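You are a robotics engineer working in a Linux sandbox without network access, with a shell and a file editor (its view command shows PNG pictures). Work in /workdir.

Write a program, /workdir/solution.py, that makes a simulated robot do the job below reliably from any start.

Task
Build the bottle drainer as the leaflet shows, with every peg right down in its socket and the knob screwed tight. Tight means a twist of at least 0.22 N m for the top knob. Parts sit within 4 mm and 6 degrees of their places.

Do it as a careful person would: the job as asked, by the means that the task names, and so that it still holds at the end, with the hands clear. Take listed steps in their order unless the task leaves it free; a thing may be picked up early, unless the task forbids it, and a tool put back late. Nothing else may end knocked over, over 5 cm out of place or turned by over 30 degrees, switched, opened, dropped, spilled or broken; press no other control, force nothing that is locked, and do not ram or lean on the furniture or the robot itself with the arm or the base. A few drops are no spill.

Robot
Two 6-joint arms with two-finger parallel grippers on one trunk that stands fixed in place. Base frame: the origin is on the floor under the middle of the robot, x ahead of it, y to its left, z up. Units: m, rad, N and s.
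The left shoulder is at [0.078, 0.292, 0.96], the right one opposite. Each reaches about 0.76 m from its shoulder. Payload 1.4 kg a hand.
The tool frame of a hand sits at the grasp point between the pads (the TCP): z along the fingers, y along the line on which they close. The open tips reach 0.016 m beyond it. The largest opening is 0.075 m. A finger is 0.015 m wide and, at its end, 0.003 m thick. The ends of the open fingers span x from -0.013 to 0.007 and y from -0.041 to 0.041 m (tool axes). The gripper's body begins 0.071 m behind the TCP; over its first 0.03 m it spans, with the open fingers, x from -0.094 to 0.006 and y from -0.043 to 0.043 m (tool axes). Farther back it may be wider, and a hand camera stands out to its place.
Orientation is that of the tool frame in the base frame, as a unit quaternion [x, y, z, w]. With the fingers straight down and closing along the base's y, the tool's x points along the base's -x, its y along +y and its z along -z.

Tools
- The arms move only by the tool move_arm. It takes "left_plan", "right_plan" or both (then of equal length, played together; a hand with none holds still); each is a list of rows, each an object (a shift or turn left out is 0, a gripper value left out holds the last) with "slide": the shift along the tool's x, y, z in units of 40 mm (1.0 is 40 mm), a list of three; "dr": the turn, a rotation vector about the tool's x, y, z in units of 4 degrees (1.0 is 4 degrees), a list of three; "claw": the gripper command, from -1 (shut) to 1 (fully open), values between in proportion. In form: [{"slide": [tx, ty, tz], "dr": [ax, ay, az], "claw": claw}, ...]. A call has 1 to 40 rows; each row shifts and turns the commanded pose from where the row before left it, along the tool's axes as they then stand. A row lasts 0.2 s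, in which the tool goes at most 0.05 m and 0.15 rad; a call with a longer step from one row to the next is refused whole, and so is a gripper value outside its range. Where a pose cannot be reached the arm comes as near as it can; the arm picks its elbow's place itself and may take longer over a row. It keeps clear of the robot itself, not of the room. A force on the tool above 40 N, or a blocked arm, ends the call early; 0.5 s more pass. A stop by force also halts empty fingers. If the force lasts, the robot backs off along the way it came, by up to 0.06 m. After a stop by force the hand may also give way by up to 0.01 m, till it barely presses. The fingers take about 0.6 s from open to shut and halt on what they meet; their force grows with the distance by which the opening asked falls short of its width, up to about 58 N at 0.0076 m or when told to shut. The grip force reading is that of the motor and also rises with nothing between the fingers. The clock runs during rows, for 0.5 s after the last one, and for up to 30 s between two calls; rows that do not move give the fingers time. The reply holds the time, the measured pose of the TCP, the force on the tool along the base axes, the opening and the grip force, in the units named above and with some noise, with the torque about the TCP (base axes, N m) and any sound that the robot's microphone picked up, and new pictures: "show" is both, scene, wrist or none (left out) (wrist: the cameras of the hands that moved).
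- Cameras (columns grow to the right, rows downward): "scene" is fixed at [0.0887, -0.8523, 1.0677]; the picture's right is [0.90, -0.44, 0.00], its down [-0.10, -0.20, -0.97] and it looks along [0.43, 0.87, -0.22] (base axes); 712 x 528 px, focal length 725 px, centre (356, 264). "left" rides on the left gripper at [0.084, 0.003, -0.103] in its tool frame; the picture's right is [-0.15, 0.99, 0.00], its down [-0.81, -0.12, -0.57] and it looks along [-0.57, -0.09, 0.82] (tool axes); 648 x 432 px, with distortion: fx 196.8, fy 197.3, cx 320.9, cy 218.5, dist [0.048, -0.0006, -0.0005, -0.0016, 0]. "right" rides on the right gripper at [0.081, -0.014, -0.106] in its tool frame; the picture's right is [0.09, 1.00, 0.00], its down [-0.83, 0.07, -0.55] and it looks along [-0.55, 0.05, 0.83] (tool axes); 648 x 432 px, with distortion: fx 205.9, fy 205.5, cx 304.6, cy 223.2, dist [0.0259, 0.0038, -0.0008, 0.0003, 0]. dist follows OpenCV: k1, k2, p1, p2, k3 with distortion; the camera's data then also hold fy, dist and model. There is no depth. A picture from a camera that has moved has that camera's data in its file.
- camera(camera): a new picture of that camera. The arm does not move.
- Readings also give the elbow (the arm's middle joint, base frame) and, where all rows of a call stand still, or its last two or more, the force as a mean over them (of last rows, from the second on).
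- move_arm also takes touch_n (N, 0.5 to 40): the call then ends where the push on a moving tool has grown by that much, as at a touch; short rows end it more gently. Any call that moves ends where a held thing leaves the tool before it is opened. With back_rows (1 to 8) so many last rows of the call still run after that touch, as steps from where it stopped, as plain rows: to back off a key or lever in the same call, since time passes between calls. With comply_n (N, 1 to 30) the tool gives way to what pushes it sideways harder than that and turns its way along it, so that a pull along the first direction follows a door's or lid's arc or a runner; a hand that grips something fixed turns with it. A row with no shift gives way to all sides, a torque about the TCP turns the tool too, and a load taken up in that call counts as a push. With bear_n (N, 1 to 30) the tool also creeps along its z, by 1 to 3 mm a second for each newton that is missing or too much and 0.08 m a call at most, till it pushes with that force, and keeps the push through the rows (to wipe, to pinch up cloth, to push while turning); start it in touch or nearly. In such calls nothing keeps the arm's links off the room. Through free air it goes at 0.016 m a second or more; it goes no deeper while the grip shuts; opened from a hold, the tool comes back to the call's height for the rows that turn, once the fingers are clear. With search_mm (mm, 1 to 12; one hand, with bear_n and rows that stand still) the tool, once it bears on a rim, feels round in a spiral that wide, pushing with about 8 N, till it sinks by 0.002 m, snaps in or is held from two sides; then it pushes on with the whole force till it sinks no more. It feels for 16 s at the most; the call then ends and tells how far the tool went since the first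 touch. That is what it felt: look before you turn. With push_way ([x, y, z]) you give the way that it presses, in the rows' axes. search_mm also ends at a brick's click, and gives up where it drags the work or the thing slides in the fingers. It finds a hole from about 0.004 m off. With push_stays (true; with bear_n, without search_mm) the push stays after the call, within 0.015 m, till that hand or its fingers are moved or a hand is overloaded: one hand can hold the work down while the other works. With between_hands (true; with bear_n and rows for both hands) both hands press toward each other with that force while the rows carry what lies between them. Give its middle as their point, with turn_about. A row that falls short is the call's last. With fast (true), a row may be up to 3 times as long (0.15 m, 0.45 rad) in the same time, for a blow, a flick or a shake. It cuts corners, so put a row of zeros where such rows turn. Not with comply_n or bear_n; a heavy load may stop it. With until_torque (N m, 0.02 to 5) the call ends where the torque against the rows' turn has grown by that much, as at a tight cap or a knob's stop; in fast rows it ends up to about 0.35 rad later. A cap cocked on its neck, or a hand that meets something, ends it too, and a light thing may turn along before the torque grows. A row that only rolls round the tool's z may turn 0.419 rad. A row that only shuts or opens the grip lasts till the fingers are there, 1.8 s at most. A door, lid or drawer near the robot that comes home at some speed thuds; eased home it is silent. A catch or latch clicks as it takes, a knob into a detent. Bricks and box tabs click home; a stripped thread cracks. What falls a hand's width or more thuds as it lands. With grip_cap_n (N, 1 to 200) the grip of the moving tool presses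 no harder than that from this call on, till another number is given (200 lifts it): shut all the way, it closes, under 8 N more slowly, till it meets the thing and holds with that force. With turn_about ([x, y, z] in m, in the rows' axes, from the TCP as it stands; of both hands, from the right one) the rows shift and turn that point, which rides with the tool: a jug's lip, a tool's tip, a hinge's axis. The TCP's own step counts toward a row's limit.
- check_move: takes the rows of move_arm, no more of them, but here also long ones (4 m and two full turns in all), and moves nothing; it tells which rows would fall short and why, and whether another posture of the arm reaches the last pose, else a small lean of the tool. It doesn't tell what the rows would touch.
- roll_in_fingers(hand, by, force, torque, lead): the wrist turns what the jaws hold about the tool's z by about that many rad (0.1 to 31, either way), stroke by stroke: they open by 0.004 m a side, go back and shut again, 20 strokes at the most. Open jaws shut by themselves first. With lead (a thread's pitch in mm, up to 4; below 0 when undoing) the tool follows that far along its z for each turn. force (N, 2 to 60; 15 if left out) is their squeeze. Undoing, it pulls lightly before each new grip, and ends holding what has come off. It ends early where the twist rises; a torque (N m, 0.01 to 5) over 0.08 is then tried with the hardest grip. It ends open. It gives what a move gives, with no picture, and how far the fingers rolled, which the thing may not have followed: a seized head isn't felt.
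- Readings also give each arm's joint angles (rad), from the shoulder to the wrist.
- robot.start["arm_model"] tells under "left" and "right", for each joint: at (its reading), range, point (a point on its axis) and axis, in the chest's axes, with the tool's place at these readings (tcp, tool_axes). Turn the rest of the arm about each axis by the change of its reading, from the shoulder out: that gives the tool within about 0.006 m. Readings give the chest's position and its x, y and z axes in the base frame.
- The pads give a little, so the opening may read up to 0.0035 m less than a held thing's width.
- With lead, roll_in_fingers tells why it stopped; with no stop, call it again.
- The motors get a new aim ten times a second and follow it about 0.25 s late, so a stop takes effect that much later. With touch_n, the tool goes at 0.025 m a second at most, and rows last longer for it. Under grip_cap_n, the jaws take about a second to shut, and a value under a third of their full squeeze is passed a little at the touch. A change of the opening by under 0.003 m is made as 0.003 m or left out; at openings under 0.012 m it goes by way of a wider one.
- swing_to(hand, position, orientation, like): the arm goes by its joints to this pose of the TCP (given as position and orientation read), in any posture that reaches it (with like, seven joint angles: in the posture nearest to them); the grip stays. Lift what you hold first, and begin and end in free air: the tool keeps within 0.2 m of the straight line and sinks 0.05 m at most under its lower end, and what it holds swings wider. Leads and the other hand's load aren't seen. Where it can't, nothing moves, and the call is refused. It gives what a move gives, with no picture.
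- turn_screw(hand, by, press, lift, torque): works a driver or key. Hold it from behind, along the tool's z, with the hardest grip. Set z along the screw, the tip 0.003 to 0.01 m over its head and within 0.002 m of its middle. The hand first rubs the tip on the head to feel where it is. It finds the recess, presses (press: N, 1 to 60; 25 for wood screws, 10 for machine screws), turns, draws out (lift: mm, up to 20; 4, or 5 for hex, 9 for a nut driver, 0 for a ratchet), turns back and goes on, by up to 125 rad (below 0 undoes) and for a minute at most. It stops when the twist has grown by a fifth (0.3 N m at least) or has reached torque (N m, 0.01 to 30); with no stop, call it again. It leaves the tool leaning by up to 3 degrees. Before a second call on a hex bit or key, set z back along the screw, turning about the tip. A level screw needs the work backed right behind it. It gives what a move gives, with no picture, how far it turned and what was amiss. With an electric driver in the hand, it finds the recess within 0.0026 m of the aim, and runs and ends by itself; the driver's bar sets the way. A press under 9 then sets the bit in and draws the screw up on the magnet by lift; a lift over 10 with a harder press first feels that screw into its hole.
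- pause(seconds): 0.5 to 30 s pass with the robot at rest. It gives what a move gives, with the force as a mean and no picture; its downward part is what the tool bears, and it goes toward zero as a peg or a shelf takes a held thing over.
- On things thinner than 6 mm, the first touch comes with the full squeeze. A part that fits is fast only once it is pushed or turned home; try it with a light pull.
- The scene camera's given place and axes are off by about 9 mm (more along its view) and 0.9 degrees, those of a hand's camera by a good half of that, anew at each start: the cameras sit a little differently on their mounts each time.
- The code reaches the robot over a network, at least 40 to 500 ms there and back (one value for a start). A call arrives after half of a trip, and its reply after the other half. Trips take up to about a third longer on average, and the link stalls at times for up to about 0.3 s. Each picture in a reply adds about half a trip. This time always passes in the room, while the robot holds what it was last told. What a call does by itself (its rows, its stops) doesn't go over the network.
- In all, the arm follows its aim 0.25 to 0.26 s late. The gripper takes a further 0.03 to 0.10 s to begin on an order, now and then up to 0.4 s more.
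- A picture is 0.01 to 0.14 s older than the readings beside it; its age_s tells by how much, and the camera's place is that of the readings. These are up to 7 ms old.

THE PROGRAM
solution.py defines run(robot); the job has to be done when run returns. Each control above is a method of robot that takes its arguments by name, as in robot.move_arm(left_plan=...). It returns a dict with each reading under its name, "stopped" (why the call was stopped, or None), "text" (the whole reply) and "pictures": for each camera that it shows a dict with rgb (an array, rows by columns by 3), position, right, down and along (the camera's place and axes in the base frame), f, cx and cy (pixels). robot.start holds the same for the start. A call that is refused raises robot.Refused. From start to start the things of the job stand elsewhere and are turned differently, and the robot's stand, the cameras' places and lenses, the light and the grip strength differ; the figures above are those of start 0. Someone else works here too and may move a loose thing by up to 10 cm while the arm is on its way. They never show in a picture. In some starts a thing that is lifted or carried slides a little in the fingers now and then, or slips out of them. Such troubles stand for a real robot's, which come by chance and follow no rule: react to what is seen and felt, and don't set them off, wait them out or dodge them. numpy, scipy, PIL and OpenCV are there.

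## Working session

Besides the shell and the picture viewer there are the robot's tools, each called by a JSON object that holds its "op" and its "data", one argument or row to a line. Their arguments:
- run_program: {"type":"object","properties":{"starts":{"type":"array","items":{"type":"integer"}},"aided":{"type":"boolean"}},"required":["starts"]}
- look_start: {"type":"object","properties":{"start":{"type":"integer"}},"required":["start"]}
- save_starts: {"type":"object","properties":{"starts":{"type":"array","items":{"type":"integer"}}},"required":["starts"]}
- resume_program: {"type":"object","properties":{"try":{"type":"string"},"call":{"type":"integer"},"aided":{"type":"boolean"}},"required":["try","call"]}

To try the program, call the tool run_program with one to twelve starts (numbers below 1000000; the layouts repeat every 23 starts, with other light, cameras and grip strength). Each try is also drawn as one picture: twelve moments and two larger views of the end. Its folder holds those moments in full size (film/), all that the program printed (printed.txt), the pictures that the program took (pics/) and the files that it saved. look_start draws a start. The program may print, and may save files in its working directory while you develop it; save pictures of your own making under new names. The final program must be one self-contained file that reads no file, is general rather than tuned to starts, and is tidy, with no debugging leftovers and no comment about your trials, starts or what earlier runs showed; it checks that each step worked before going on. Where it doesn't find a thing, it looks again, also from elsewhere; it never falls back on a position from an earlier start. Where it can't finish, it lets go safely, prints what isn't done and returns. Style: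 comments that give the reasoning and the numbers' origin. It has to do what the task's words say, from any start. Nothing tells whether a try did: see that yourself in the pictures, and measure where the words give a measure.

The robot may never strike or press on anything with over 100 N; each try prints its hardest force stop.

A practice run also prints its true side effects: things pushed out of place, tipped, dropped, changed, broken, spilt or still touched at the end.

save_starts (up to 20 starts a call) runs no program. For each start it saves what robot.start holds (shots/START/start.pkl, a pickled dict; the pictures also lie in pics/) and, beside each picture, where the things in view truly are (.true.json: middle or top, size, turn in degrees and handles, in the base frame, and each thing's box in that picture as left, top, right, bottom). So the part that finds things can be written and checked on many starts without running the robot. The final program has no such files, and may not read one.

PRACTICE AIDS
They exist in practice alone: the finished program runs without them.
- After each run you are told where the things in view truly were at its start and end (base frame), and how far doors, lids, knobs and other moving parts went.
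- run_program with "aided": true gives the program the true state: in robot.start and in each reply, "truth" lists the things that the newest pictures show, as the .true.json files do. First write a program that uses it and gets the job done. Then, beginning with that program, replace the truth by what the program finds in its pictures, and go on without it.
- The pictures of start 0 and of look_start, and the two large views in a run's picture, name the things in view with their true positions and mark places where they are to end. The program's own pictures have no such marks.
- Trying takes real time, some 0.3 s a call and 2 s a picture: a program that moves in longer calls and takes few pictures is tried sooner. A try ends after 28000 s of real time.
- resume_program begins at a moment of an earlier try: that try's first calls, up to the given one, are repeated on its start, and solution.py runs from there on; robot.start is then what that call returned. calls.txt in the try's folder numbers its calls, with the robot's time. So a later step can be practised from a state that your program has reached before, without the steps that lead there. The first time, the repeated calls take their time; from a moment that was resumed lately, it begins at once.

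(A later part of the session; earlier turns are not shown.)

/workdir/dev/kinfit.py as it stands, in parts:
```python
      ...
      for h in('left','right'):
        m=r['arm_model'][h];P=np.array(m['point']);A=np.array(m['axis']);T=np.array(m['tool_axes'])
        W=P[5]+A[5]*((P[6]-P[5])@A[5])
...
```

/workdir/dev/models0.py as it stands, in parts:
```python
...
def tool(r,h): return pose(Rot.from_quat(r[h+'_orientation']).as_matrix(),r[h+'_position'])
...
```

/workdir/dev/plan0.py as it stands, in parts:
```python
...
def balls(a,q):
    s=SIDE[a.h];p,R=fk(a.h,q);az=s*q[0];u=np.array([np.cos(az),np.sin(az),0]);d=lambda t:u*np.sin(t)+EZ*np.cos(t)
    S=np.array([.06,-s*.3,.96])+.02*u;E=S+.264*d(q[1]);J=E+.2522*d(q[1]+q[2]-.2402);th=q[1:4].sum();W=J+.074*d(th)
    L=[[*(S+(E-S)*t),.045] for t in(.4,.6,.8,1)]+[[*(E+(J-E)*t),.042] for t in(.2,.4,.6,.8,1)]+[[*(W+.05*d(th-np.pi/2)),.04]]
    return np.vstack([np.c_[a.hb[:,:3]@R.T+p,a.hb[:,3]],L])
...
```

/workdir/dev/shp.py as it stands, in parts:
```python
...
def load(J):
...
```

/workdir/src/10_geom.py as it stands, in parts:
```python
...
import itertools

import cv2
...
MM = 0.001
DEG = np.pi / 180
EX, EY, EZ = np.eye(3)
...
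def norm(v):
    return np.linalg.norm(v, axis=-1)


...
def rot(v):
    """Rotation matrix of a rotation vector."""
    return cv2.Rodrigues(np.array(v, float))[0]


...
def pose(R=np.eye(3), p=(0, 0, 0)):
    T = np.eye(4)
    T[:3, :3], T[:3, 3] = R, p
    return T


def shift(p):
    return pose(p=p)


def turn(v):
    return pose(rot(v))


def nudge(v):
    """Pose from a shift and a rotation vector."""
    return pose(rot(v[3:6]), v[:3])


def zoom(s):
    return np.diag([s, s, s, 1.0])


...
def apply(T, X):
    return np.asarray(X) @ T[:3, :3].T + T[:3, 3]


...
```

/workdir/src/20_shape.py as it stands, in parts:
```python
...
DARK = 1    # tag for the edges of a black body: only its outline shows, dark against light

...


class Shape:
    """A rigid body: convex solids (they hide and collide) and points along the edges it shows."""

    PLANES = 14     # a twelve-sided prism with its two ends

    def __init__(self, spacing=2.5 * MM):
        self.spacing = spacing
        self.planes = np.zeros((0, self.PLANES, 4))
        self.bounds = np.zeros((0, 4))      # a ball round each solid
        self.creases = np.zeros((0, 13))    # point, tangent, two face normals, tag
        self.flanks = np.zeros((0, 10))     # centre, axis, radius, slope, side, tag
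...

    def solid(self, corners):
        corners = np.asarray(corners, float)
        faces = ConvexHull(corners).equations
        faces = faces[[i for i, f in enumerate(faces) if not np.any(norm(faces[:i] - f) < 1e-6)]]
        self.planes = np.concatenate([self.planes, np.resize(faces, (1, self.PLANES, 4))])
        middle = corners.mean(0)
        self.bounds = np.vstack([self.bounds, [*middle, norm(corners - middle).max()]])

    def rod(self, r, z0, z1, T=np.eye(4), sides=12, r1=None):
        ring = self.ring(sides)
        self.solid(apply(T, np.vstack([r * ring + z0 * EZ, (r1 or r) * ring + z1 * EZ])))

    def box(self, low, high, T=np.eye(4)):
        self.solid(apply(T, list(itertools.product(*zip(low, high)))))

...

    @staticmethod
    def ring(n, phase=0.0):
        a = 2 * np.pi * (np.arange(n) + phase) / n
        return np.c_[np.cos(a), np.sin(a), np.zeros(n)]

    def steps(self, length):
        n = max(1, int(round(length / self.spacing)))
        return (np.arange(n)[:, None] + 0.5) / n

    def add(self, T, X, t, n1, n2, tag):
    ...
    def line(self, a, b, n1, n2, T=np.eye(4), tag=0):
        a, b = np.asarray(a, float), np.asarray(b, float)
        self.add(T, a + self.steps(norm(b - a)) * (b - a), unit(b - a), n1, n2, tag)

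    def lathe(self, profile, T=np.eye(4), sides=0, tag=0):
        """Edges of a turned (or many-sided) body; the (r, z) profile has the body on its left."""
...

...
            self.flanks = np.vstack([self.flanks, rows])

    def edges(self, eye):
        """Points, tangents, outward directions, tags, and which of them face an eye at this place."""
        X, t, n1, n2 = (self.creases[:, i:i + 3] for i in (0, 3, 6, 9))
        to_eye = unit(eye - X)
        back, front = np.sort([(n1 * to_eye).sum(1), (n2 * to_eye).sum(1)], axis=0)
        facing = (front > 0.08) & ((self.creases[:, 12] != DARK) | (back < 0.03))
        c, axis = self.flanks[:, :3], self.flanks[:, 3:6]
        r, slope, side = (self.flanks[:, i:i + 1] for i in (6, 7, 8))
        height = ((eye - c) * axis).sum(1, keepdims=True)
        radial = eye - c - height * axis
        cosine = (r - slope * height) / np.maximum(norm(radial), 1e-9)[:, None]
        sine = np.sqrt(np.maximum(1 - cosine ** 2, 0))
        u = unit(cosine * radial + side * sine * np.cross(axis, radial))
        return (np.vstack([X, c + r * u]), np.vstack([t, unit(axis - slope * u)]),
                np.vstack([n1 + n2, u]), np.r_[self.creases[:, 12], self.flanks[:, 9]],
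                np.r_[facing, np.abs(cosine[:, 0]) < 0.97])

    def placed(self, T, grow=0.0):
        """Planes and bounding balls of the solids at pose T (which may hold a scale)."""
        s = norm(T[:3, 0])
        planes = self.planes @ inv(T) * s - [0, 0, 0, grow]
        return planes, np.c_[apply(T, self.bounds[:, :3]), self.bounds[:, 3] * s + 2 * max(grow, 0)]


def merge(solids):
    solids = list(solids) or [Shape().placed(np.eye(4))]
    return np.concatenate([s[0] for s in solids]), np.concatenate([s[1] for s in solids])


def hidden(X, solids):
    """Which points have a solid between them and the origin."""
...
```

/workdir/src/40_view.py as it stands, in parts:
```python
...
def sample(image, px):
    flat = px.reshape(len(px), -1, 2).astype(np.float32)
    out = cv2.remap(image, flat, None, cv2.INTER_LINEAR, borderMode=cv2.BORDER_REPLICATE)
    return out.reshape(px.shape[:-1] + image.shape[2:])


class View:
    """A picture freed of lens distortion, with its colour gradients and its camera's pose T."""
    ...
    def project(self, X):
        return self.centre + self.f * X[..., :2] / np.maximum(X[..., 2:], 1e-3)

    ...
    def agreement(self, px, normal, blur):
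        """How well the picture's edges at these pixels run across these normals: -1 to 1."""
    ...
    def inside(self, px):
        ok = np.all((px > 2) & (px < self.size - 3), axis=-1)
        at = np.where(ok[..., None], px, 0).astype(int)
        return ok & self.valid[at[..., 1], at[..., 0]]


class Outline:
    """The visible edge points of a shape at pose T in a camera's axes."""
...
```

```bash
cd /workdir && cat > src/30_parts.py <<'E'
# ---------------------------------------------------------------- the drainer's parts
# Sizes are those of a set at scale 1, measured in close-up pictures; all parts of a set share one
# scale, which the cameras find. Each part's origin is the middle of its foot, with z up.

STACK = 55 * MM         # height of a hub, and of the spacer
BOSS = 30 * MM          # top of the dish's boss, on which the stack rests
POST = 203 * MM         # tip of the post's threaded stud
HEX_TOP = 184 * MM      # where the post's taper ends and its full hexagon begins
RIM = 113.4 * MM        # radius of the dish's blue rim
PEG = 115 * MM
SOCKET = 30 * MM        # depth of a hub's socket
RACK_TOP = 28 * MM
HEX = turn(30 * DEG * EZ)       # the hexagons have their flats on the x axis


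def mm(*values):
    return np.array(values, float) * MM


def mouth(azimuth):
    """Pose of a socket's mouth on its hub; the sockets lean outward by 35 degrees."""
    return turn(azimuth * EZ) @ pose(rot(35 * DEG * EY), mm(41.45, 0, 33.4))


# The green sockets stand on the hexagon's flats, the red ones on its corners.
MOUTHS = {name: [mouth((first + 60 * k) * DEG) for k in range(6)]
          for name, first in (('green hub', 0), ('red hub', 30))}
RACK_HOLES = [shift(mm(x, y, 5)) for x in (-25, 25) for y in (-45, 0, 45)]


def dish_shape():
    s = Shape()
    s.lathe(mm((0, 0), (98.1, 0), (98.1, 2)))
    s.torus(RIM, 30.9 * MM, 2.76 * MM)
    s.lathe(mm((21.4, 14.8), (21.4, 15.8), (19.8, 30), (0, 30)))
    s.lathe(mm((9.22, 32), (9.22, 184), (4.4, 193.6)), HEX, sides=6)
    s.lathe(mm((3.65, 194.6), (3.65, 202.7), (0, 202.7)))
    s.rod(*mm(97, 0, 14), r1=104 * MM)
    s.rod(*mm(20, 0, 30))
    s.rod(*mm(9.22, 0, 184), HEX, sides=6)
    s.rod(*mm(3.65, 184, 202.7))
    ring = s.ring(14)
    for a, b in zip(ring, np.roll(ring, 1, 0)):
        s.solid([r * u + z * EZ for u in (a, b) for r, z in mm((100, 14), (104, 14), (114, 28), (117, 28))])
    return s


def hub_shape(mouths):
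    s = Shape()
    s.lathe(mm((32.7, 0), (32.7, 0.4), (0, 0.4)))
    s.lathe(mm((16.15, 2), (16.15, 54.9), (9.55, 54.9), (9.55, 0)), HEX, sides=6)
    s.rod(*mm(32.7, 0, 1))
    s.rod(*mm(16.15, 0, 54.9), HEX, sides=6)
    s.beads(mm(0, 0, 10), mm(0, 0, 45), 17 * MM)
    for T in mouths:
        s.lathe(mm((10.17, -36), (10.17, 0), (7.9, 0), (6.8, -2)), T)
        s.rod(*mm(10.17, -38, 0), T)
        s.beads(*apply(T, mm((0, 0, -32), (0, 0, -5))), 12 * MM)
    return s


def spacer_shape():
    s = Shape()
    s.lathe(mm((9.5, 0), (16, 0), (16, 54.8), (9.5, 54.8), (9.5, 0)))
    s.rod(*mm(16, 0, 54.8))
    s.beads(mm(0, 0, 10), mm(0, 0, 45), 18 * MM)
    return s


def knob_shape():
    s = Shape(1.5 * MM)
    s.lathe(mm((0, 0), (12.6, 0), (12.6, 14)), tag=DARK)
    s.lathe(mm((12.6, 14), (17, 15.4), (17, 29.4), (12, 32.5)), tag=DARK)
    s.rod(*mm(12.6, 0, 15))
    s.rod(*mm(17, 15.4, 29.4))
    s.beads(mm(0, 0, 12), mm(0, 0, 22), 18 * MM)
    return s


def peg_shape():
    s = Shape(3 * MM)
    s.lathe(mm((0, 0), (5.15, 0), (6.5, 2.25)))
    s.lathe(mm((6.5, 2.25), (6.5, 112.75)))
    s.lathe(mm((6.5, 112.75), (5.15, 115), (0, 115)))
    s.rod(*mm(6.5, 1, 114))
    s.beads(mm(0, 0, 4), mm(0, 0, 111), 7.5 * MM)
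    return s


def rack_shape():
    s = Shape(4 * MM)
    corners = mm((45, 65, 0), (-45, 65, 0), (-45, -65, 0), (45, -65, 0))
    faces, up = (EY, -EX, -EY, EX), RACK_TOP * EZ
    for k, (a, b) in enumerate(zip(corners, np.roll(corners, -1, 0))):
        s.line(a, b, faces[k], -EZ)
        s.line(a + up, b + up, faces[k], EZ)
        s.line(a, a + up, faces[k], faces[k - 1])
    s.box(corners[2], corners[0] + up)
    return s


SHAPES = {'dish': dish_shape(), 'spacer': spacer_shape(), 'knob': knob_shape(), 'peg': peg_shape(),
          'rack': rack_shape(), **{name: hub_shape(mouths) for name, mouths in MOUTHS.items()}}


# ---------------------------------------------------------------- the hand
# In the tool's axes, from the gripper's description and its outline in the hand cameras.

OPEN = 0.075


def finger_outline(gap):
    """The edges of both fingers that stand out against the room."""
    s = Shape(1.5 * MM)
    for side in (-1, 1):
        def at(x, thickness, z):
            return mm(x, side * thickness, z) + side * gap / 2 * EY
        s.line(at(6.43, 2.29, 14.95), at(6.43, 7.16, -12.25), EX, side * EY, tag=DARK)
        s.line(at(6.43, 7.16, -12.25), at(6.43, 19.54, -42), EX, side * EY, tag=DARK)
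        s.line(at(6.43, 0.5, 14.95), at(6.43, 1.8, 14.95), EX, EZ, tag=DARK)
        s.line(at(4.43, 0, 14.95), at(-7.02, 0, 14.95), -side * EY, 0.1 * EZ, tag=DARK)
        s.line(at(-7.02, 0, 14.95), at(-36.45, 0, -27), -side * EY, -0.1 * EX, tag=DARK)
    return s


@functools.lru_cache(None)
def hand_shape(gap_mm):
    """The hand's solids, which block its camera's view, and beads that fill it."""
    s, half = Shape(), gap_mm / 2
    z, thickness, back = (15, -12, -27, -42, -52, -64), (2.3, 7.2, 13.4, 19.5, 23, 23), (-7, -26, -36.5, -58, -94, -94)
    for side in (-1, 1):
        for k in range(4):
            s.solid([mm(x, side * (half + u), z[i]) for i in (k, k + 1)
                     for x in (6.4, back[i]) for u in (0, thickness[i])])
        for level in (13, 8, 2, -5, -13, -23, -34, -46, -58):
            r = max(2, np.interp(-level, np.negative(z), thickness) / 2 + 0.5)
            rear = np.interp(-level, np.negative(z), back)
            y = side * (half + r - 0.7)
            s.beads(mm(6.4 - 0.7 * r, y, level), mm(rear + 0.7 * r, y, level), r * MM, 6 * MM)
    width = max(48, half + 24)
    s.box(mm(-94, -width, -80), mm(6.4, width, -52))
    s.box(mm(-80, -36, -200), mm(-8, 36, -80))
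    for x in (-10, -33, -56, -79):
        s.beads(mm(x, -36, -76), mm(x, 36, -76), 19 * MM)
    s.beads(mm(-44, 0, -105), mm(-44, 0, -166), 35 * MM)
    return s


E
python - <<'E'
s=open('/workdir/src/20_shape.py').read()
s=s.replace('''        self.flanks = np.zeros((0, 10))     # centre, axis, radius, slope, side, tag
''','''        self.flanks = np.zeros((0, 10))     # centre, axis, radius, slope, side, tag
        self.balls = np.zeros((0, 4))       # what stands for the body while it is moved about
''')
s=s.replace('''    @staticmethod
    def ring(''','''    def beads(self, a, b, r, least=0.0):
        self.balls = np.vstack([self.balls, beads(a, b, r, least)])

    @staticmethod
    def ring(''')
s=s.replace('''    def edges(self, eye):''','''    def torus(self, radius, z, r):
        u = self.ring(120)
        for side in (-1, 1):
            rows = np.c_[radius * u + z * EZ, np.cross(EZ, u), np.tile([r, 0, side, 0], (len(u), 1))]
            self.flanks = np.vstack([self.flanks, rows])

    def edges(self, eye):''')
s=s.replace('''class Shape:''','''def beads(a, b, r, least=0.0):
    """A row of overlapping balls from a to b."""
    n = 1 + int(np.ceil(norm(b - a) / max(1.3 * r, least)))
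    return np.c_[np.linspace(a, b, n), np.full(n, r)]


class Shape:''')
open('/workdir/src/20_shape.py','w').write(s)
s=open('/workdir/src/10_geom.py').read()
s=s.replace("import itertools\n","import functools\nimport itertools\n")
open('/workdir/src/10_geom.py','w').write(s)
E
cat > src/50_kin.py <<'E'
# ---------------------------------------------------------------- arm kinematics
# Lengths and joint ranges are those of robot.start["arm_model"]. side is -1 for the left arm and
# +1 for the right one, which mirrors it. The functions take one posture or a whole array of them.

LOW = np.array([-2.583, -1.536, 0.42, -1.536, 0.035, -2.059])   # a straighter elbow can lock
HIGH = np.array([3.019, 2.059, 3.054, 1.536, 3.107, 2.059])
UPPER_ARM, FOREARM, WRIST, CRANK = 0.264, 0.2522, 0.074, 0.2402
TOOL = np.array([0.044, 0, 0.1663])
LEVER = np.array([0.6, 0.6, 0.5, 0.25, 0.2, 0.15])      # about how far each joint is from the hand
STIFFNESS = np.array([80, 80, 80, 10, 10, 10])          # N m/rad: the torque read per rad of lag


def shoulder(side):
    return np.array([0.06, -0.3 * side, 0.96])


def hinge(axis, angle, at=(0, 0, 0)):
    T = np.empty(np.shape(angle) + (4, 4))
    T[...] = shift(at)
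    i, k = (axis + 1) % 3, (axis + 2) % 3
    T[..., i, i] = T[..., k, k] = np.cos(angle)
    T[..., k, i] = np.sin(angle)
    T[..., i, k] = -T[..., k, i]
    return T


def frames(side, q):
    """The poses of the six links and of the tool."""
    q = np.moveaxis(np.asarray(q), -1, 0)
    steps = (hinge(2, side * q[0], shoulder(side)), hinge(1, q[1], 0.02 * EX),
             hinge(1, q[2] - CRANK, UPPER_ARM * EZ), hinge(1, q[3] + CRANK, FOREARM * EZ),
             hinge(0, side * (q[4] - np.pi / 2), WRIST * EZ), hinge(2, side * q[5]), shift(TOOL))
    return list(itertools.accumulate(steps, np.matmul))


def fk(side, q):
    return frames(side, q)[6]


def ik(side, T):
    """Joint angles for a tool pose; NaN where it is out of reach."""
    R = T[..., :3, :3]
    W = T[..., :3, 3] - R @ TOOL - shoulder(side)
    heading = np.arctan2(W[..., 1], W[..., 0])
    M = hinge(2, -heading)[..., :3, :3] @ R
    pitch = np.arctan2(M[..., 0, 2], M[..., 2, 2]) % (2 * np.pi)
    r = norm(W[..., :2]) - 0.02 - WRIST * np.sin(pitch)
    z = W[..., 2] - WRIST * np.cos(pitch)
    with np.errstate(invalid='ignore'):
        bend = np.arccos((r * r + z * z - UPPER_ARM ** 2 - FOREARM ** 2) / (2 * UPPER_ARM * FOREARM))
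    lean = np.arctan2(r, z) - np.arctan2(FOREARM * np.sin(bend), UPPER_ARM + FOREARM * np.cos(bend))
    return np.stack([side * heading, lean, bend + CRANK, pitch - lean - bend - CRANK,
                     np.pi / 2 - side * np.arcsin(np.clip(M[..., 1, 2], -1, 1)),
                     side * np.arctan2(M[..., 1, 0], M[..., 1, 1])], axis=-1)


def leeway(q):
    """How far the posture is from the nearest joint limit; negative beyond it or out of reach."""
    return np.nan_to_num(np.minimum(q - LOW, HIGH - q).min(-1), nan=-1.0)


def screws(side, F):
    """The twist (shift at the base's origin, then turn) of each joint, as columns."""
    axes = np.array([sign * T[:3, k] for T, k, sign in zip(F, (2, 1, 1, 1, 0, 2), (side, 1, 1, 1, side, side))])
    return np.vstack([np.cross([T[:3, 3] for T in F[:6]], axes).T, axes.T])


def weight_torques(side, F):
    """The torque of the arm's own weight about each joint, from rough masses of a light arm."""
    masses = ((1.4, (0, 0, 0.13)), (1.0, (0, 0, 0.125)), (0.46, (-0.04, 0, 0.06)),
              (0.4, (0, 0, 0.01)), (0.7, (0, 0, 0.07)))
    S, torques = screws(side, F), np.zeros(6)
    for link, (mass, centre) in enumerate(masses, 1):
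        weight = -9.81 * mass * EZ
        torques[:link + 1] += np.r_[weight, np.cross(apply(F[link], centre), weight)] @ S[:, :link + 1]
    return torques


# ---------------------------------------------------------------- clearances

ARM_BALLS = ((1, beads(0.1 * EZ, UPPER_ARM * EZ, 0.048)),
             (2, beads(mm(-50, 0, 30), mm(0, 0, 252), 0.042)),
             (3, beads(mm(-45, 0, 30), mm(-55, 0, 74), 0.038)))


def body_shape():
    """The shelf that carries both arms, and the mast behind it."""
    s = Shape()
    s.box((-0.11, -0.46, 0.80), (0.165, 0.46, 0.885))
    s.box((-0.12, -0.05, 0.80), (0.0, 0.05, 1.8))
    for side in (-1, 1):
        s.rod(0.06, -0.1, 0.05, shift(shoulder(side)))
    return s


BODY = body_shape().placed(np.eye(4))


def carry(T, balls):
    """Balls moved by one pose or by each of an array of poses."""
    X = balls[:, :3] @ np.swapaxes(T[..., :3, :3], -1, -2) + T[..., None, :3, 3]
    return np.concatenate([X, np.broadcast_to(balls[:, 3:], X.shape[:-1] + (1,))], axis=-1)


def distances(A, B):
    """Gaps between each ball of A (any leading shape) and each of B."""
    a, b = A[..., :3], B[:, :3]
    squared = (a * a).sum(-1)[..., None] + (b * b).sum(-1) - 2 * a @ b.T
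    return np.sqrt(np.maximum(squared, 0)) - A[..., 3:] - B[:, 3]


def gaps(balls, solids, enough):
    """For each ball its gap to the nearest solid, up to enough."""
    planes, bounds = solids
    flat = balls.reshape(-1, 4)
    out = np.full(len(flat), enough)
    for first in range(0, len(flat), 4000):
        part = flat[first:first + 4000]
        i, k = np.nonzero(distances(part, bounds) < enough)
        beyond = (planes[k, :, :3] @ part[i, :3, None])[..., 0] + planes[k, :, 3]
        np.minimum.at(out, first + i, beyond.max(1, initial=-1) - part[i, 3])
    return out.reshape(balls.shape[:-1])


E
cat > dev/lib.py <<'E'
import glob,sys,pickle,json,time
for f in sorted(glob.glob('/workdir/src/[0-9]*.py')): exec(compile(open(f).read(),f,'exec'))
from ld import *
np.set_printoptions(suppress=True,linewidth=200,precision=3)
def truth(s):
    th={}
    for s2 in (s%23,s%23+23):
      for f in glob.glob(f'/workdir/shots/{s2}/pics/000_*.true.json'):
        for t in json.load(open(f))['things']: th.setdefault((t['name'],tuple(np.round(t['centre'][:2],3))),t)
      if len(th)>=16: break
    return list(th.values())
def layout(s):
    T=truth(s);d=[t for t in T if 'dish' in t['name']][0];sc=(d['size'][0]+d['size'][2])/.435;zt=d['foot_top_z'][0]
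    L={}
    for t in T:
        n={'drip dish':'dish','wooden spacer':'spacer','top knob':'knob'}.get(t['name'],t['name'])
        if n in SHAPES: L[n]=pose(rot(EZ*t['yaw']*DEG),t['centre'][:2]+[zt])
    Q=np.array([t['centre'] for t in T if 'drainer peg' in t['name']])
    for sg in(1,-1):
        q=Q[Q[:,1]*sg>0][:,:2]
        u,s_,vt=np.linalg.svd(q-q.mean(0));L['rack%d'%sg]=pose(rot(EZ*np.arctan2(vt[1,1],vt[1,0])),[*q.mean(0),zt])
    return L,sc,zt
E
cat > dev/r1.py <<'E'
from lib import *
DOWN=turn(np.pi*EY)
def hand(gap): return np.vstack([hand_shape(gap).balls,beads(mm(-14,0,-110),mm(84,0,-108),.009),[[*mm(91,0,-113),.026]]])
def clear(side,q,H,sol,zt):
    F=frames(side,q);B=np.concatenate([carry(F[6],H)]+[carry(F[k],b) for k,b in ARM_BALLS],-2)
    return np.minimum(gaps(B,sol,.03),B[...,2]-B[...,3]-zt).min(-1)
AL=np.arange(-10,101,10);TH=np.arange(0,360,10)
G=np.array([[turn(EZ*t*DEG)@turn(-EY*a*DEG)@DOWN for t in TH] for a in AL])
for s in range(23):
    L,sc,zt=layout(s);D=L['dish']@zoom(sc);out=[]
    base=[SHAPES['dish'].placed(D),BODY]
    for name,z in(('green hub',BOSS),('red hub',BOSS+2*STACK)):
        H=D@shift(z*EZ);base+=[SHAPES[name].placed(H)]
        if z>BOSS: base+=[SHAPES['knob'].placed(H@shift(STACK*EZ))]
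        pegs=[H@m@shift(-SOCKET*EZ) for m in MOUTHS[name]];o=[]
        for k,P in enumerate(pegs):
            sol=merge(base+[SHAPES['peg'].placed(p) for i,p in enumerate(pegs) if i!=k]);r=''
            for side in(-1,1):
                T=np.array([P@shift(EZ*(PEG-.012+d))@zoom(1/sc)@G for d in(0,.025,.05)]);q=ik(side,T);ok=(leeway(q)>.06).all(0)
                c=np.full(ok.shape,-1.)
                if ok.any(): c[ok]=clear(side,q[:,ok],hand(26),sol,zt).min(0)
                a=AL[(c>.008).any(1)];r+='%3s'%(a.min()//10 if len(a) else '.')
            o.append((np.degrees(np.arctan2(P[1,2],P[0,2])),r))
        base+=[SHAPES['peg'].placed(p) for p in pegs]
        out.append(' '.join('%4d:%s'%x for x in sorted(o)))
    print('%2d'%s,L['dish'][:2,3].round(2),' | '.join(out))
E
cd dev && time OMP_NUM_THREADS=1 python r1.py
```

```text
 0 [0.53 0.07] -137:  .  .  -77:  . -1  -17:  .  8   43:  .  .  103:  .  .  163:  .  . | -167:  .  . -107:  .  .  -46:  .  .   12:  .  .   72:  .  .  133:  .  .
 1 [ 0.52 -0.08] -175:  .  . -115:  .  .  -55:  .  .    4:  .  .   64:  .  .  125:  .  . | -145:  .  .  -85:  .  .  -24:  .  .   35:  9  .   95:  .  .  154:  .  .
 2 [0.56 0.01] -176:  .  . -116:  .  .  -56:  .  .    3:  .  .   63:  .  .  123:  .  . | -146:  .  .  -86:  .  .  -26:  .  .   34:  .  .   94:  .  .  154:  .  .
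 3 [ 0.46 -0.09] -149:  .  .  -89:  .  .  -29:  .  .   30:  .  .   90:  .  .  151:  .  . | -179:  .  . -119:  7  .  -59:  .  .    0:  .  .   61:  .  .  121:  .  .
 4 [ 0.53 -0.04] -177:  .  . -117:  .  .  -57:  .  .    2:  .  .   62:  .  .  123:  .  . | -147:  .  .  -87:  .  .  -26:  .  .   33:  8  .   92:  .  .  152:  .  .
 5 [ 0.5  -0.04] -157:  .  .  -97:  .  .  -37:  .  .   22:  .  .   83:  .  .  142:  .  . | -127:  .  .  -67:  .  .   -6:  .  .   53:  .  .  113:  .  .  173:  .  .
 6 [ 0.5 -0. ] -165:  .  . -105:  .  .  -45:  .  .   14:  .  .   74:  .  .  134:  .  . | -135:  .  .  -75:  .  .  -15:  .  .   45:  .  .  105:  .  .  165:  .  .
 7 [ 0.7  -0.12] -160:  5  . -100:  .  4  -40:  .  .   20:  .  .   80:  6  .  140:  .  . | -130:  .  .  -70:  .  9  -10:  .  .   49:  .  .  109:  8  .  170:  8  .
 8 [ 0.5  -0.08] -125:  .  .  -65:  .  .   -5:  .  .   54:  .  .  115:  .  .  175:  .  . | -155:  .  .  -95:  .  .  -35:  .  .   25:  .  .   84:  .  .  145:  .  .
 9 [ 0.52 -0.08] -173:  .  . -113:  .  .  -53:  .  .    7:  .  .   67:  .  .  126:  .  . | -143:  .  .  -82:  .  .  -23:  .  .   36:  9  .   97:  .  .  157:  .  .
10 [ 0.46 -0.1 ] -134:  .  .  -74:  .  .  -14:  .  .   46:  .  .  106:  .  .  166:  .  . | -164:  .  . -104:  9  .  -44:  .  .   15:  .  .   75:  .  .  136:  .  .
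11 [ 0.48 -0.05] -158:  .  .  -98:  .  .  -38:  .  .   21:  .  .   82:  .  .  141:  .  . | -128:  .  .  -68:  .  .   -7:  .  .   52:  .  .  112:  .  .  172:  .  .
12 [ 0.58 -0.07] -143:  .  .  -83:  .  .  -23:  .  .   36:  7  .   97:  .  .  156:  .  . | -173:  .  . -113:  9  .  -53:  .  .    6:  .  .   67:  .  .  127:  .  .
13 [ 0.6 -0.2] -175:  .  . -115:  .  .  -55:  .  .    4:  .  .   64:  6  .  125:  .  . | -145:  .  .  -85:  .  .  -24:  .  .   35:  .  .   95:  8  .  154:  .  .
14 [0.48 0.07] -168:  .  . -108:  .  .  -48:  .  .   11:  .  .   72:  .  .  132:  .  . | -138:  .  .  -78:  .  .  -18:  .  .   42:  .  .  102:  .  .  162:  .  .
15 [ 0.6  -0.08] -164:  .  . -104:  8  .  -44:  .  .   15:  .  .   75:  4  8  136:  .  . | -134:  .  .  -74:  .  .  -14:  .  .   46:  8  .  106:  .  .  165:  .  .
16 [ 0.63 -0.05] -126:  6  .  -66:  .  6   -6:  .  .   53:  6  .  114:  .  6  173:  .  . | -156:  .  .  -96:  .  .  -36:  .  .   24:  .  .   84:  7  .  144:  .  .
17 [ 0.53 -0.1 ] -161:  .  . -101:  .  .  -41:  .  .   18:  8  .   79:  .  .  139:  .  . | -131:  8  .  -71:  .  .  -11:  .  .   49:  7  .  109:  .  .  169:  .  .
18 [ 0.54 -0.05] -157:  .  .  -97:  .  .  -37:  .  .   22:  8  .   83:  .  .  142:  .  . | -127:  .  .  -67:  .  .   -6:  .  .   53:  7  .  113:  .  .  173:  .  .
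19 [ 0.55 -0.05] -176:  .  . -116:  .  .  -56:  .  .    3:  .  .   63:  .  .  123:  .  . | -146:  .  .  -86:  .  .  -26:  .  .   34:  .  .   94:  .  .  154:  .  .
20 [ 0.53 -0.07] -140:  .  .  -80:  .  .  -20:  .  .   39:  .  .   99:  .  .  160:  .  . | -170:  .  . -110:  9  .  -50:  .  .    9:  .  .   70:  .  .  130:  .  .
21 [ 0.63 -0.09] -174:  .  . -114:  .  .  -54:  .  .    6:  .  .   65:  5  .  126:  .  5 | -144:  8  .  -83:  .  .  -23:  .  .   36:  .  .   96:  6  8  156:  .  .
22 [ 0.55 -0.07] -169:  .  . -109:  .  .  -49:  .  .   11:  .  .   70:  .  .  131:  .  . | -139:  .  .  -79:  .  .  -18:  .  .   41:  9  .  101:  .  .  160:  .  .
real	0m13.640s
user	0m12.899s
sys	0m0.621s
```

```bash
cd /workdir && sed -i 's/ARM_BALLS = ((1, beads(0.1 \* EZ/ARM_BALLS = ((1, beads(0.17 * EZ/' src/50_kin.py && cd dev && time OMP_NUM_THREADS=1 python r1.py
```

```text
 0 [0.53 0.07] -137: -1 -1  -77:  6 -1  -17:  .  8   43:  5  .  103: -1  7  163: -1 -1 | -167: -1 -1 -107:  5 -1  -46:  .  6   12:  8  .   72:  3  .  133: -1  5
 1 [ 0.52 -0.08] -175: -1 -1 -115:  6 -1  -55:  .  4    4:  .  7   64:  3  7  125: -1 -1 | -145:  4 -1  -85:  .  2  -24:  .  7   35:  7  .   95: -1  6  154: -1 -1
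 2 [0.56 0.01] -176: -1 -1 -116:  5 -1  -56:  .  5    3:  .  .   63:  4  .  123: -1  4 | -146:  3 -1  -86:  8  3  -26:  .  8   34:  7  .   94: -1  8  154: -1 -1
 3 [ 0.46 -0.09] -149:  2 -1  -89:  . -1  -29:  .  4   30:  5  .   90: -1  4  151: -1 -1 | -179: -1 -1 -119:  6 -1  -59:  .  3    0:  .  7   61:  3  7  121: -1  2
 4 [ 0.53 -0.04] -177: -1 -1 -117:  5 -1  -57:  .  3    2:  .  .   62:  3  .  123: -1  3 | -147:  3 -1  -87:  8 -1  -26:  .  7   33:  7  .   92: -1  6  152: -1 -1
 5 [ 0.5  -0.04] -157: -1 -1  -97:  6 -1  -37:  .  5   22:  6  .   83: -1  6  142: -1 -1 | -127:  5 -1  -67:  .  3   -6:  .  8   53:  4  .  113: -1  5  173: -1 -1
 6 [ 0.5 -0. ] -165: -1 -1 -105:  5 -1  -45:  .  4   14:  7  .   74: -1  7  134: -1 -1 | -135:  3 -1  -75:  .  2  -15:  .  7   45:  5  .  105: -1  6  165: -1 -1
 7 [ 0.7  -0.12] -160:  5 -1 -100:  .  3  -40:  .  .   20:  .  .   80:  6  .  140: -1  2 | -130:  . -1  -70:  .  7  -10:  .  .   49:  .  .  109:  4  6  170:  3 -1
 8 [ 0.5  -0.08] -125:  5 -1  -65:  .  2   -5:  .  7   54:  4  7  115: -1  3  175: -1 -1 | -155:  3 -1  -95:  8 -1  -35:  .  6   25:  7  .   84: -1  6  145: -1 -1
 9 [ 0.52 -0.08] -173: -1 -1 -113:  6 -1  -53:  .  4    7:  .  .   67:  3  7  126: -1 -1 | -143:  4 -1  -82:  .  2  -23:  .  7   36:  6  .   97: -1  5  157: -1 -1
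10 [ 0.46 -0.1 ] -134:  4 -1  -74:  . -1  -14:  .  5   46:  4  6  106: -1  3  166: -1 -1 | -164:  2 -1 -104:  8 -1  -44:  .  5   15:  7  8   75: -1  6  136: -1 -1
11 [ 0.48 -0.05] -158: -1 -1  -98:  6 -1  -38:  .  4   21:  6  .   82: -1  6  141: -1 -1 | -128:  5 -1  -68:  .  3   -7:  .  7   52:  4  .  112: -1  4  172: -1 -1
12 [ 0.58 -0.07] -143:  4 -1  -83:  .  2  -23:  .  .   36:  7  .   97: -1  6  156: -1 -1 | -173: -1 -1 -113:  7 -1  -53:  .  6    6:  .  .   67:  5  .  127: -1  4
13 [ 0.6 -0.2] -175:  4 -1 -115:  . -1  -55:  .  6    4:  .  .   64:  6  7  125: -1 -1 | -145:  7 -1  -85:  .  4  -24:  .  .   35:  .  .   95:  4  5  154: -1 -1
14 [0.48 0.07] -168: -1 -1 -108:  3 -1  -48:  8  4   11:  6  .   72: -1  .  132: -1  4 | -138: -1 -1  -78:  6 -1  -18:  .  7   42:  5  .  102: -1  7  162: -1 -1
15 [ 0.6  -0.08] -164: -1 -1 -104:  8 -1  -44:  .  6   15:  .  .   75:  4  7  136: -1 -1 | -134:  5 -1  -74:  .  4  -14:  .  .   46:  7  .  106: -1  5  165: -1 -1
16 [ 0.63 -0.05] -126:  6 -1  -66:  .  5   -6:  .  .   53:  6  .  114: -1  5  173: -1 -1 | -156:  3 -1  -96:  .  3  -36:  .  .   24:  .  .   84:  4  .  144: -1  3
17 [ 0.53 -0.1 ] -161: -1 -1 -101:  8 -1  -41:  .  5   18:  8  .   79: -1  6  139: -1 -1 | -131:  6 -1  -71:  .  3  -11:  .  .   49:  6  .  109: -1  4  169: -1 -1
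18 [ 0.54 -0.05] -157: -1 -1  -97:  7 -1  -37:  .  6   22:  7  .   83: -1  6  142: -1 -1 | -127:  5 -1  -67:  .  4   -6:  .  .   53:  5  .  113: -1  5  173: -1 -1
19 [ 0.55 -0.05] -176: -1 -1 -116:  6 -1  -56:  .  4    3:  .  .   63:  4  .  123: -1  3 | -146:  3 -1  -86:  .  2  -26:  .  8   34:  7  .   94: -1  6  154: -1 -1
20 [ 0.53 -0.07] -140:  3 -1  -80:  . -1  -20:  .  7   39:  6  .   99: -1  4  160: -1 -1 | -170: -1 -1 -110:  7 -1  -50:  .  5    9:  .  .   70:  4  8  130: -1  3
21 [ 0.63 -0.09] -174: -1 -1 -114:  . -1  -54:  .  6    6:  .  .   65:  5  .  126: -1  3 | -144:  5 -1  -83:  .  4  -23:  .  .   36:  .  .   96:  3  7  156: -1 -1
22 [ 0.55 -0.07] -169: -1 -1 -109:  6 -1  -49:  .  5   11:  .  .   70:  3  7  131: -1 -1 | -139:  4 -1  -79:  .  3  -18:  .  8   41:  7  .  101: -1  5  160: -1 -1
real	0m13.066s
user	0m12.494s
sys	0m0.568s
```

```bash
cd /workdir/dev && cat > c1.py <<'E'
from lib import *
from scipy.spatial.transform import Rotation as Rot
def tool(r,h): return pose(Rot.from_quat(r[h+'_orientation']).as_matrix(),r[h+'_position'])
def layout1(s):
    th={}
    for f in glob.glob(f'/workdir/shots/{s}/pics/000_*.true.json'):
        for t in json.load(open(f))['things']: th[(t['name'],tuple(t['centre']))]=t
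    import lib;old=lib.truth;lib.truth=lambda s:list(th.values())
    try: return lib.layout(s)
    finally: lib.truth=old
g=np.arange(-8,8.1,.8)*DEG;G=np.array(list(itertools.product(g,g,g)));G=G[norm(G)<9*DEG];RG=Rot.from_rotvec(G).as_matrix()
D=[]
for s in range(40):
    L,sc,zt=layout1(s);st=pickle.load(open(f'/workdir/shots/{s}/start.pkl','rb'))
    obs=[(n.rstrip('-1'),T@zoom(sc)) for n,T in L.items()];obs+=[('peg',T@h) for n,T in obs if n=='rack' for h in RACK_HOLES]
    for h in('left','right'):
        v=View(st['pictures'][h]);C=inv(v.T)@tool(st,h);v.blockers=hand_shape(75).placed(C,.006)
        ol=[Outline(v,SHAPES[n],inv(v.T)@T) for n,T in obs]
        X=np.vstack([apply(inv(v.T)@T,o.X) for (n,T),o in zip(obs,ol)]);N=np.vstack([o.normal for o in ol]);w=np.concatenate([o.weight for o in ol])
        if w.sum()<100: continue
        k=np.random.default_rng(0).choice(len(w),300,p=w/w.sum());X=X[k];N=N[k];tc=C[:3,3]
        sco=v.agreement(v.project(np.einsum('hij,nj->hni',RG,X-tc)+tc),N,2.0).mean(1)
        place=lambda x:[(shift(tc)@nudge(x)@shift(-tc)@inv(v.T))@T for n,T in obs]
        f=Fit([(v,SHAPES[n]) for n,T in obs],place,[.02]*3+[.1]*3,(9,6,3,2),[0,0,0,*G[sco.argmax()]])
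        if f.score<.5: print(s,h,f.score);continue
        sol=[SHAPES[n].placed(T,.002) for (n,_),T in zip(obs,f.poses)]
        def col(X,skip):
            px=v.project(X);ok=v.inside(px)&(X[:,2]>0)&~hidden(X,merge([v.blockers]+[x for i,x in enumerate(sol) if i!=skip]))
            return sample(v.smooth,px[ok]) if ok.any() else np.zeros((0,3))
        W=f.poses[0]@inv(obs[0][1])
        tb=np.median(col(apply(W,[[x,y,zt] for x in np.arange(.35,.75,.02) for y in np.arange(-.5,.5,.02)]),-1),0)
        for i,((n,_),T) in enumerate(zip(obs,f.poses)):
            sets={n:SHAPES[n].balls[:,:3]}
            if n=='dish': sets={'rim':Shape.ring(20)*RIM+.031*EZ,'bowl':Shape.ring(8)*.06+.016*EZ}
            if n=='rack': sets={n:np.array([[x,y,.028] for x in(-.035,0,.035) for y in(-.055,-.02,.02,.055)])}
            for k,X in sets.items():
                c=col(apply(T,X),i)
                if len(c)>1: D.append((k,s,h,tb,c,f.support[i],f.seen[i]))
pickle.dump(D,open('col.pkl','wb'))
print('table',np.percentile([d[3] for d in D],[0,10,50,90,100],axis=0))
for k in sorted({d[0] for d in D}):
    l=np.vstack([np.log((d[4]+10)/(d[3]+10)) for d in D if d[0]==k]);F=np.c_[l[:,0]-l[:,1],l[:,2]-l[:,1],l.mean(1)]
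    print('%-10s'%k,*[np.percentile(F[:,j],[2,15,50,85,98]).round(2) for j in range(3)],np.percentile([d[5] for d in D if d[0]==k and d[6]>15],[0,5,50]).round(2))
E
OMP_NUM_THREADS=1 python c1.py
```

```text
0 right 0.46685887077488675
21 left 0.4921707435932889
26 left 0.4584306918871778
table [[ 53.568  54.02   54.27 ]
 [ 71.113  69.531  65.488]
 [ 90.589  92.625  90.466]
 [110.725 113.655 117.17 ]
 [138.082 142.25  141.375]]
bowl       [-0.04  0.01  0.04  0.07  0.12] [-0.2  -0.1  -0.07 -0.03  0.04] [0.51 0.68 0.87 1.   1.06] [0.24 0.48 0.61]
green hub  [-0.93 -0.8  -0.59 -0.35 -0.09] [-0.73 -0.58 -0.42 -0.3  -0.19] [-2.02 -1.62 -1.1  -0.57 -0.08] [0.25 0.37 0.48]
peg        [0.06 0.13 0.26 0.35 0.43] [-0.58 -0.48 -0.36 -0.26 -0.17] [-0.36  0.    0.37  0.67  0.94] [0.29 0.51 0.69]
rack       [0.25 0.28 0.34 0.4  0.47] [-0.52 -0.44 -0.33 -0.25 -0.18] [-0.61 -0.39 -0.19 -0.    0.17] [0.09 0.65 0.77]
red hub    [0.5  0.92 1.27 1.58 1.88] [-0.88 -0.49 -0.06  0.18  0.47] [-1.88 -1.54 -1.11 -0.52 -0.09] [0.35 0.37 0.52]
rim        [-0.23 -0.13 -0.05  0.01  0.06] [-0.02  0.12  0.26  0.4   0.5 ] [-0.43 -0.25 -0.08  0.11  0.34] [0.24 0.46 0.61]
spacer     [0.08 0.12 0.23 0.31 0.37] [-0.5  -0.43 -0.34 -0.25 -0.14] [-0.53  0.09  0.37  0.68  0.91] [0.56 0.57 0.74]
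```

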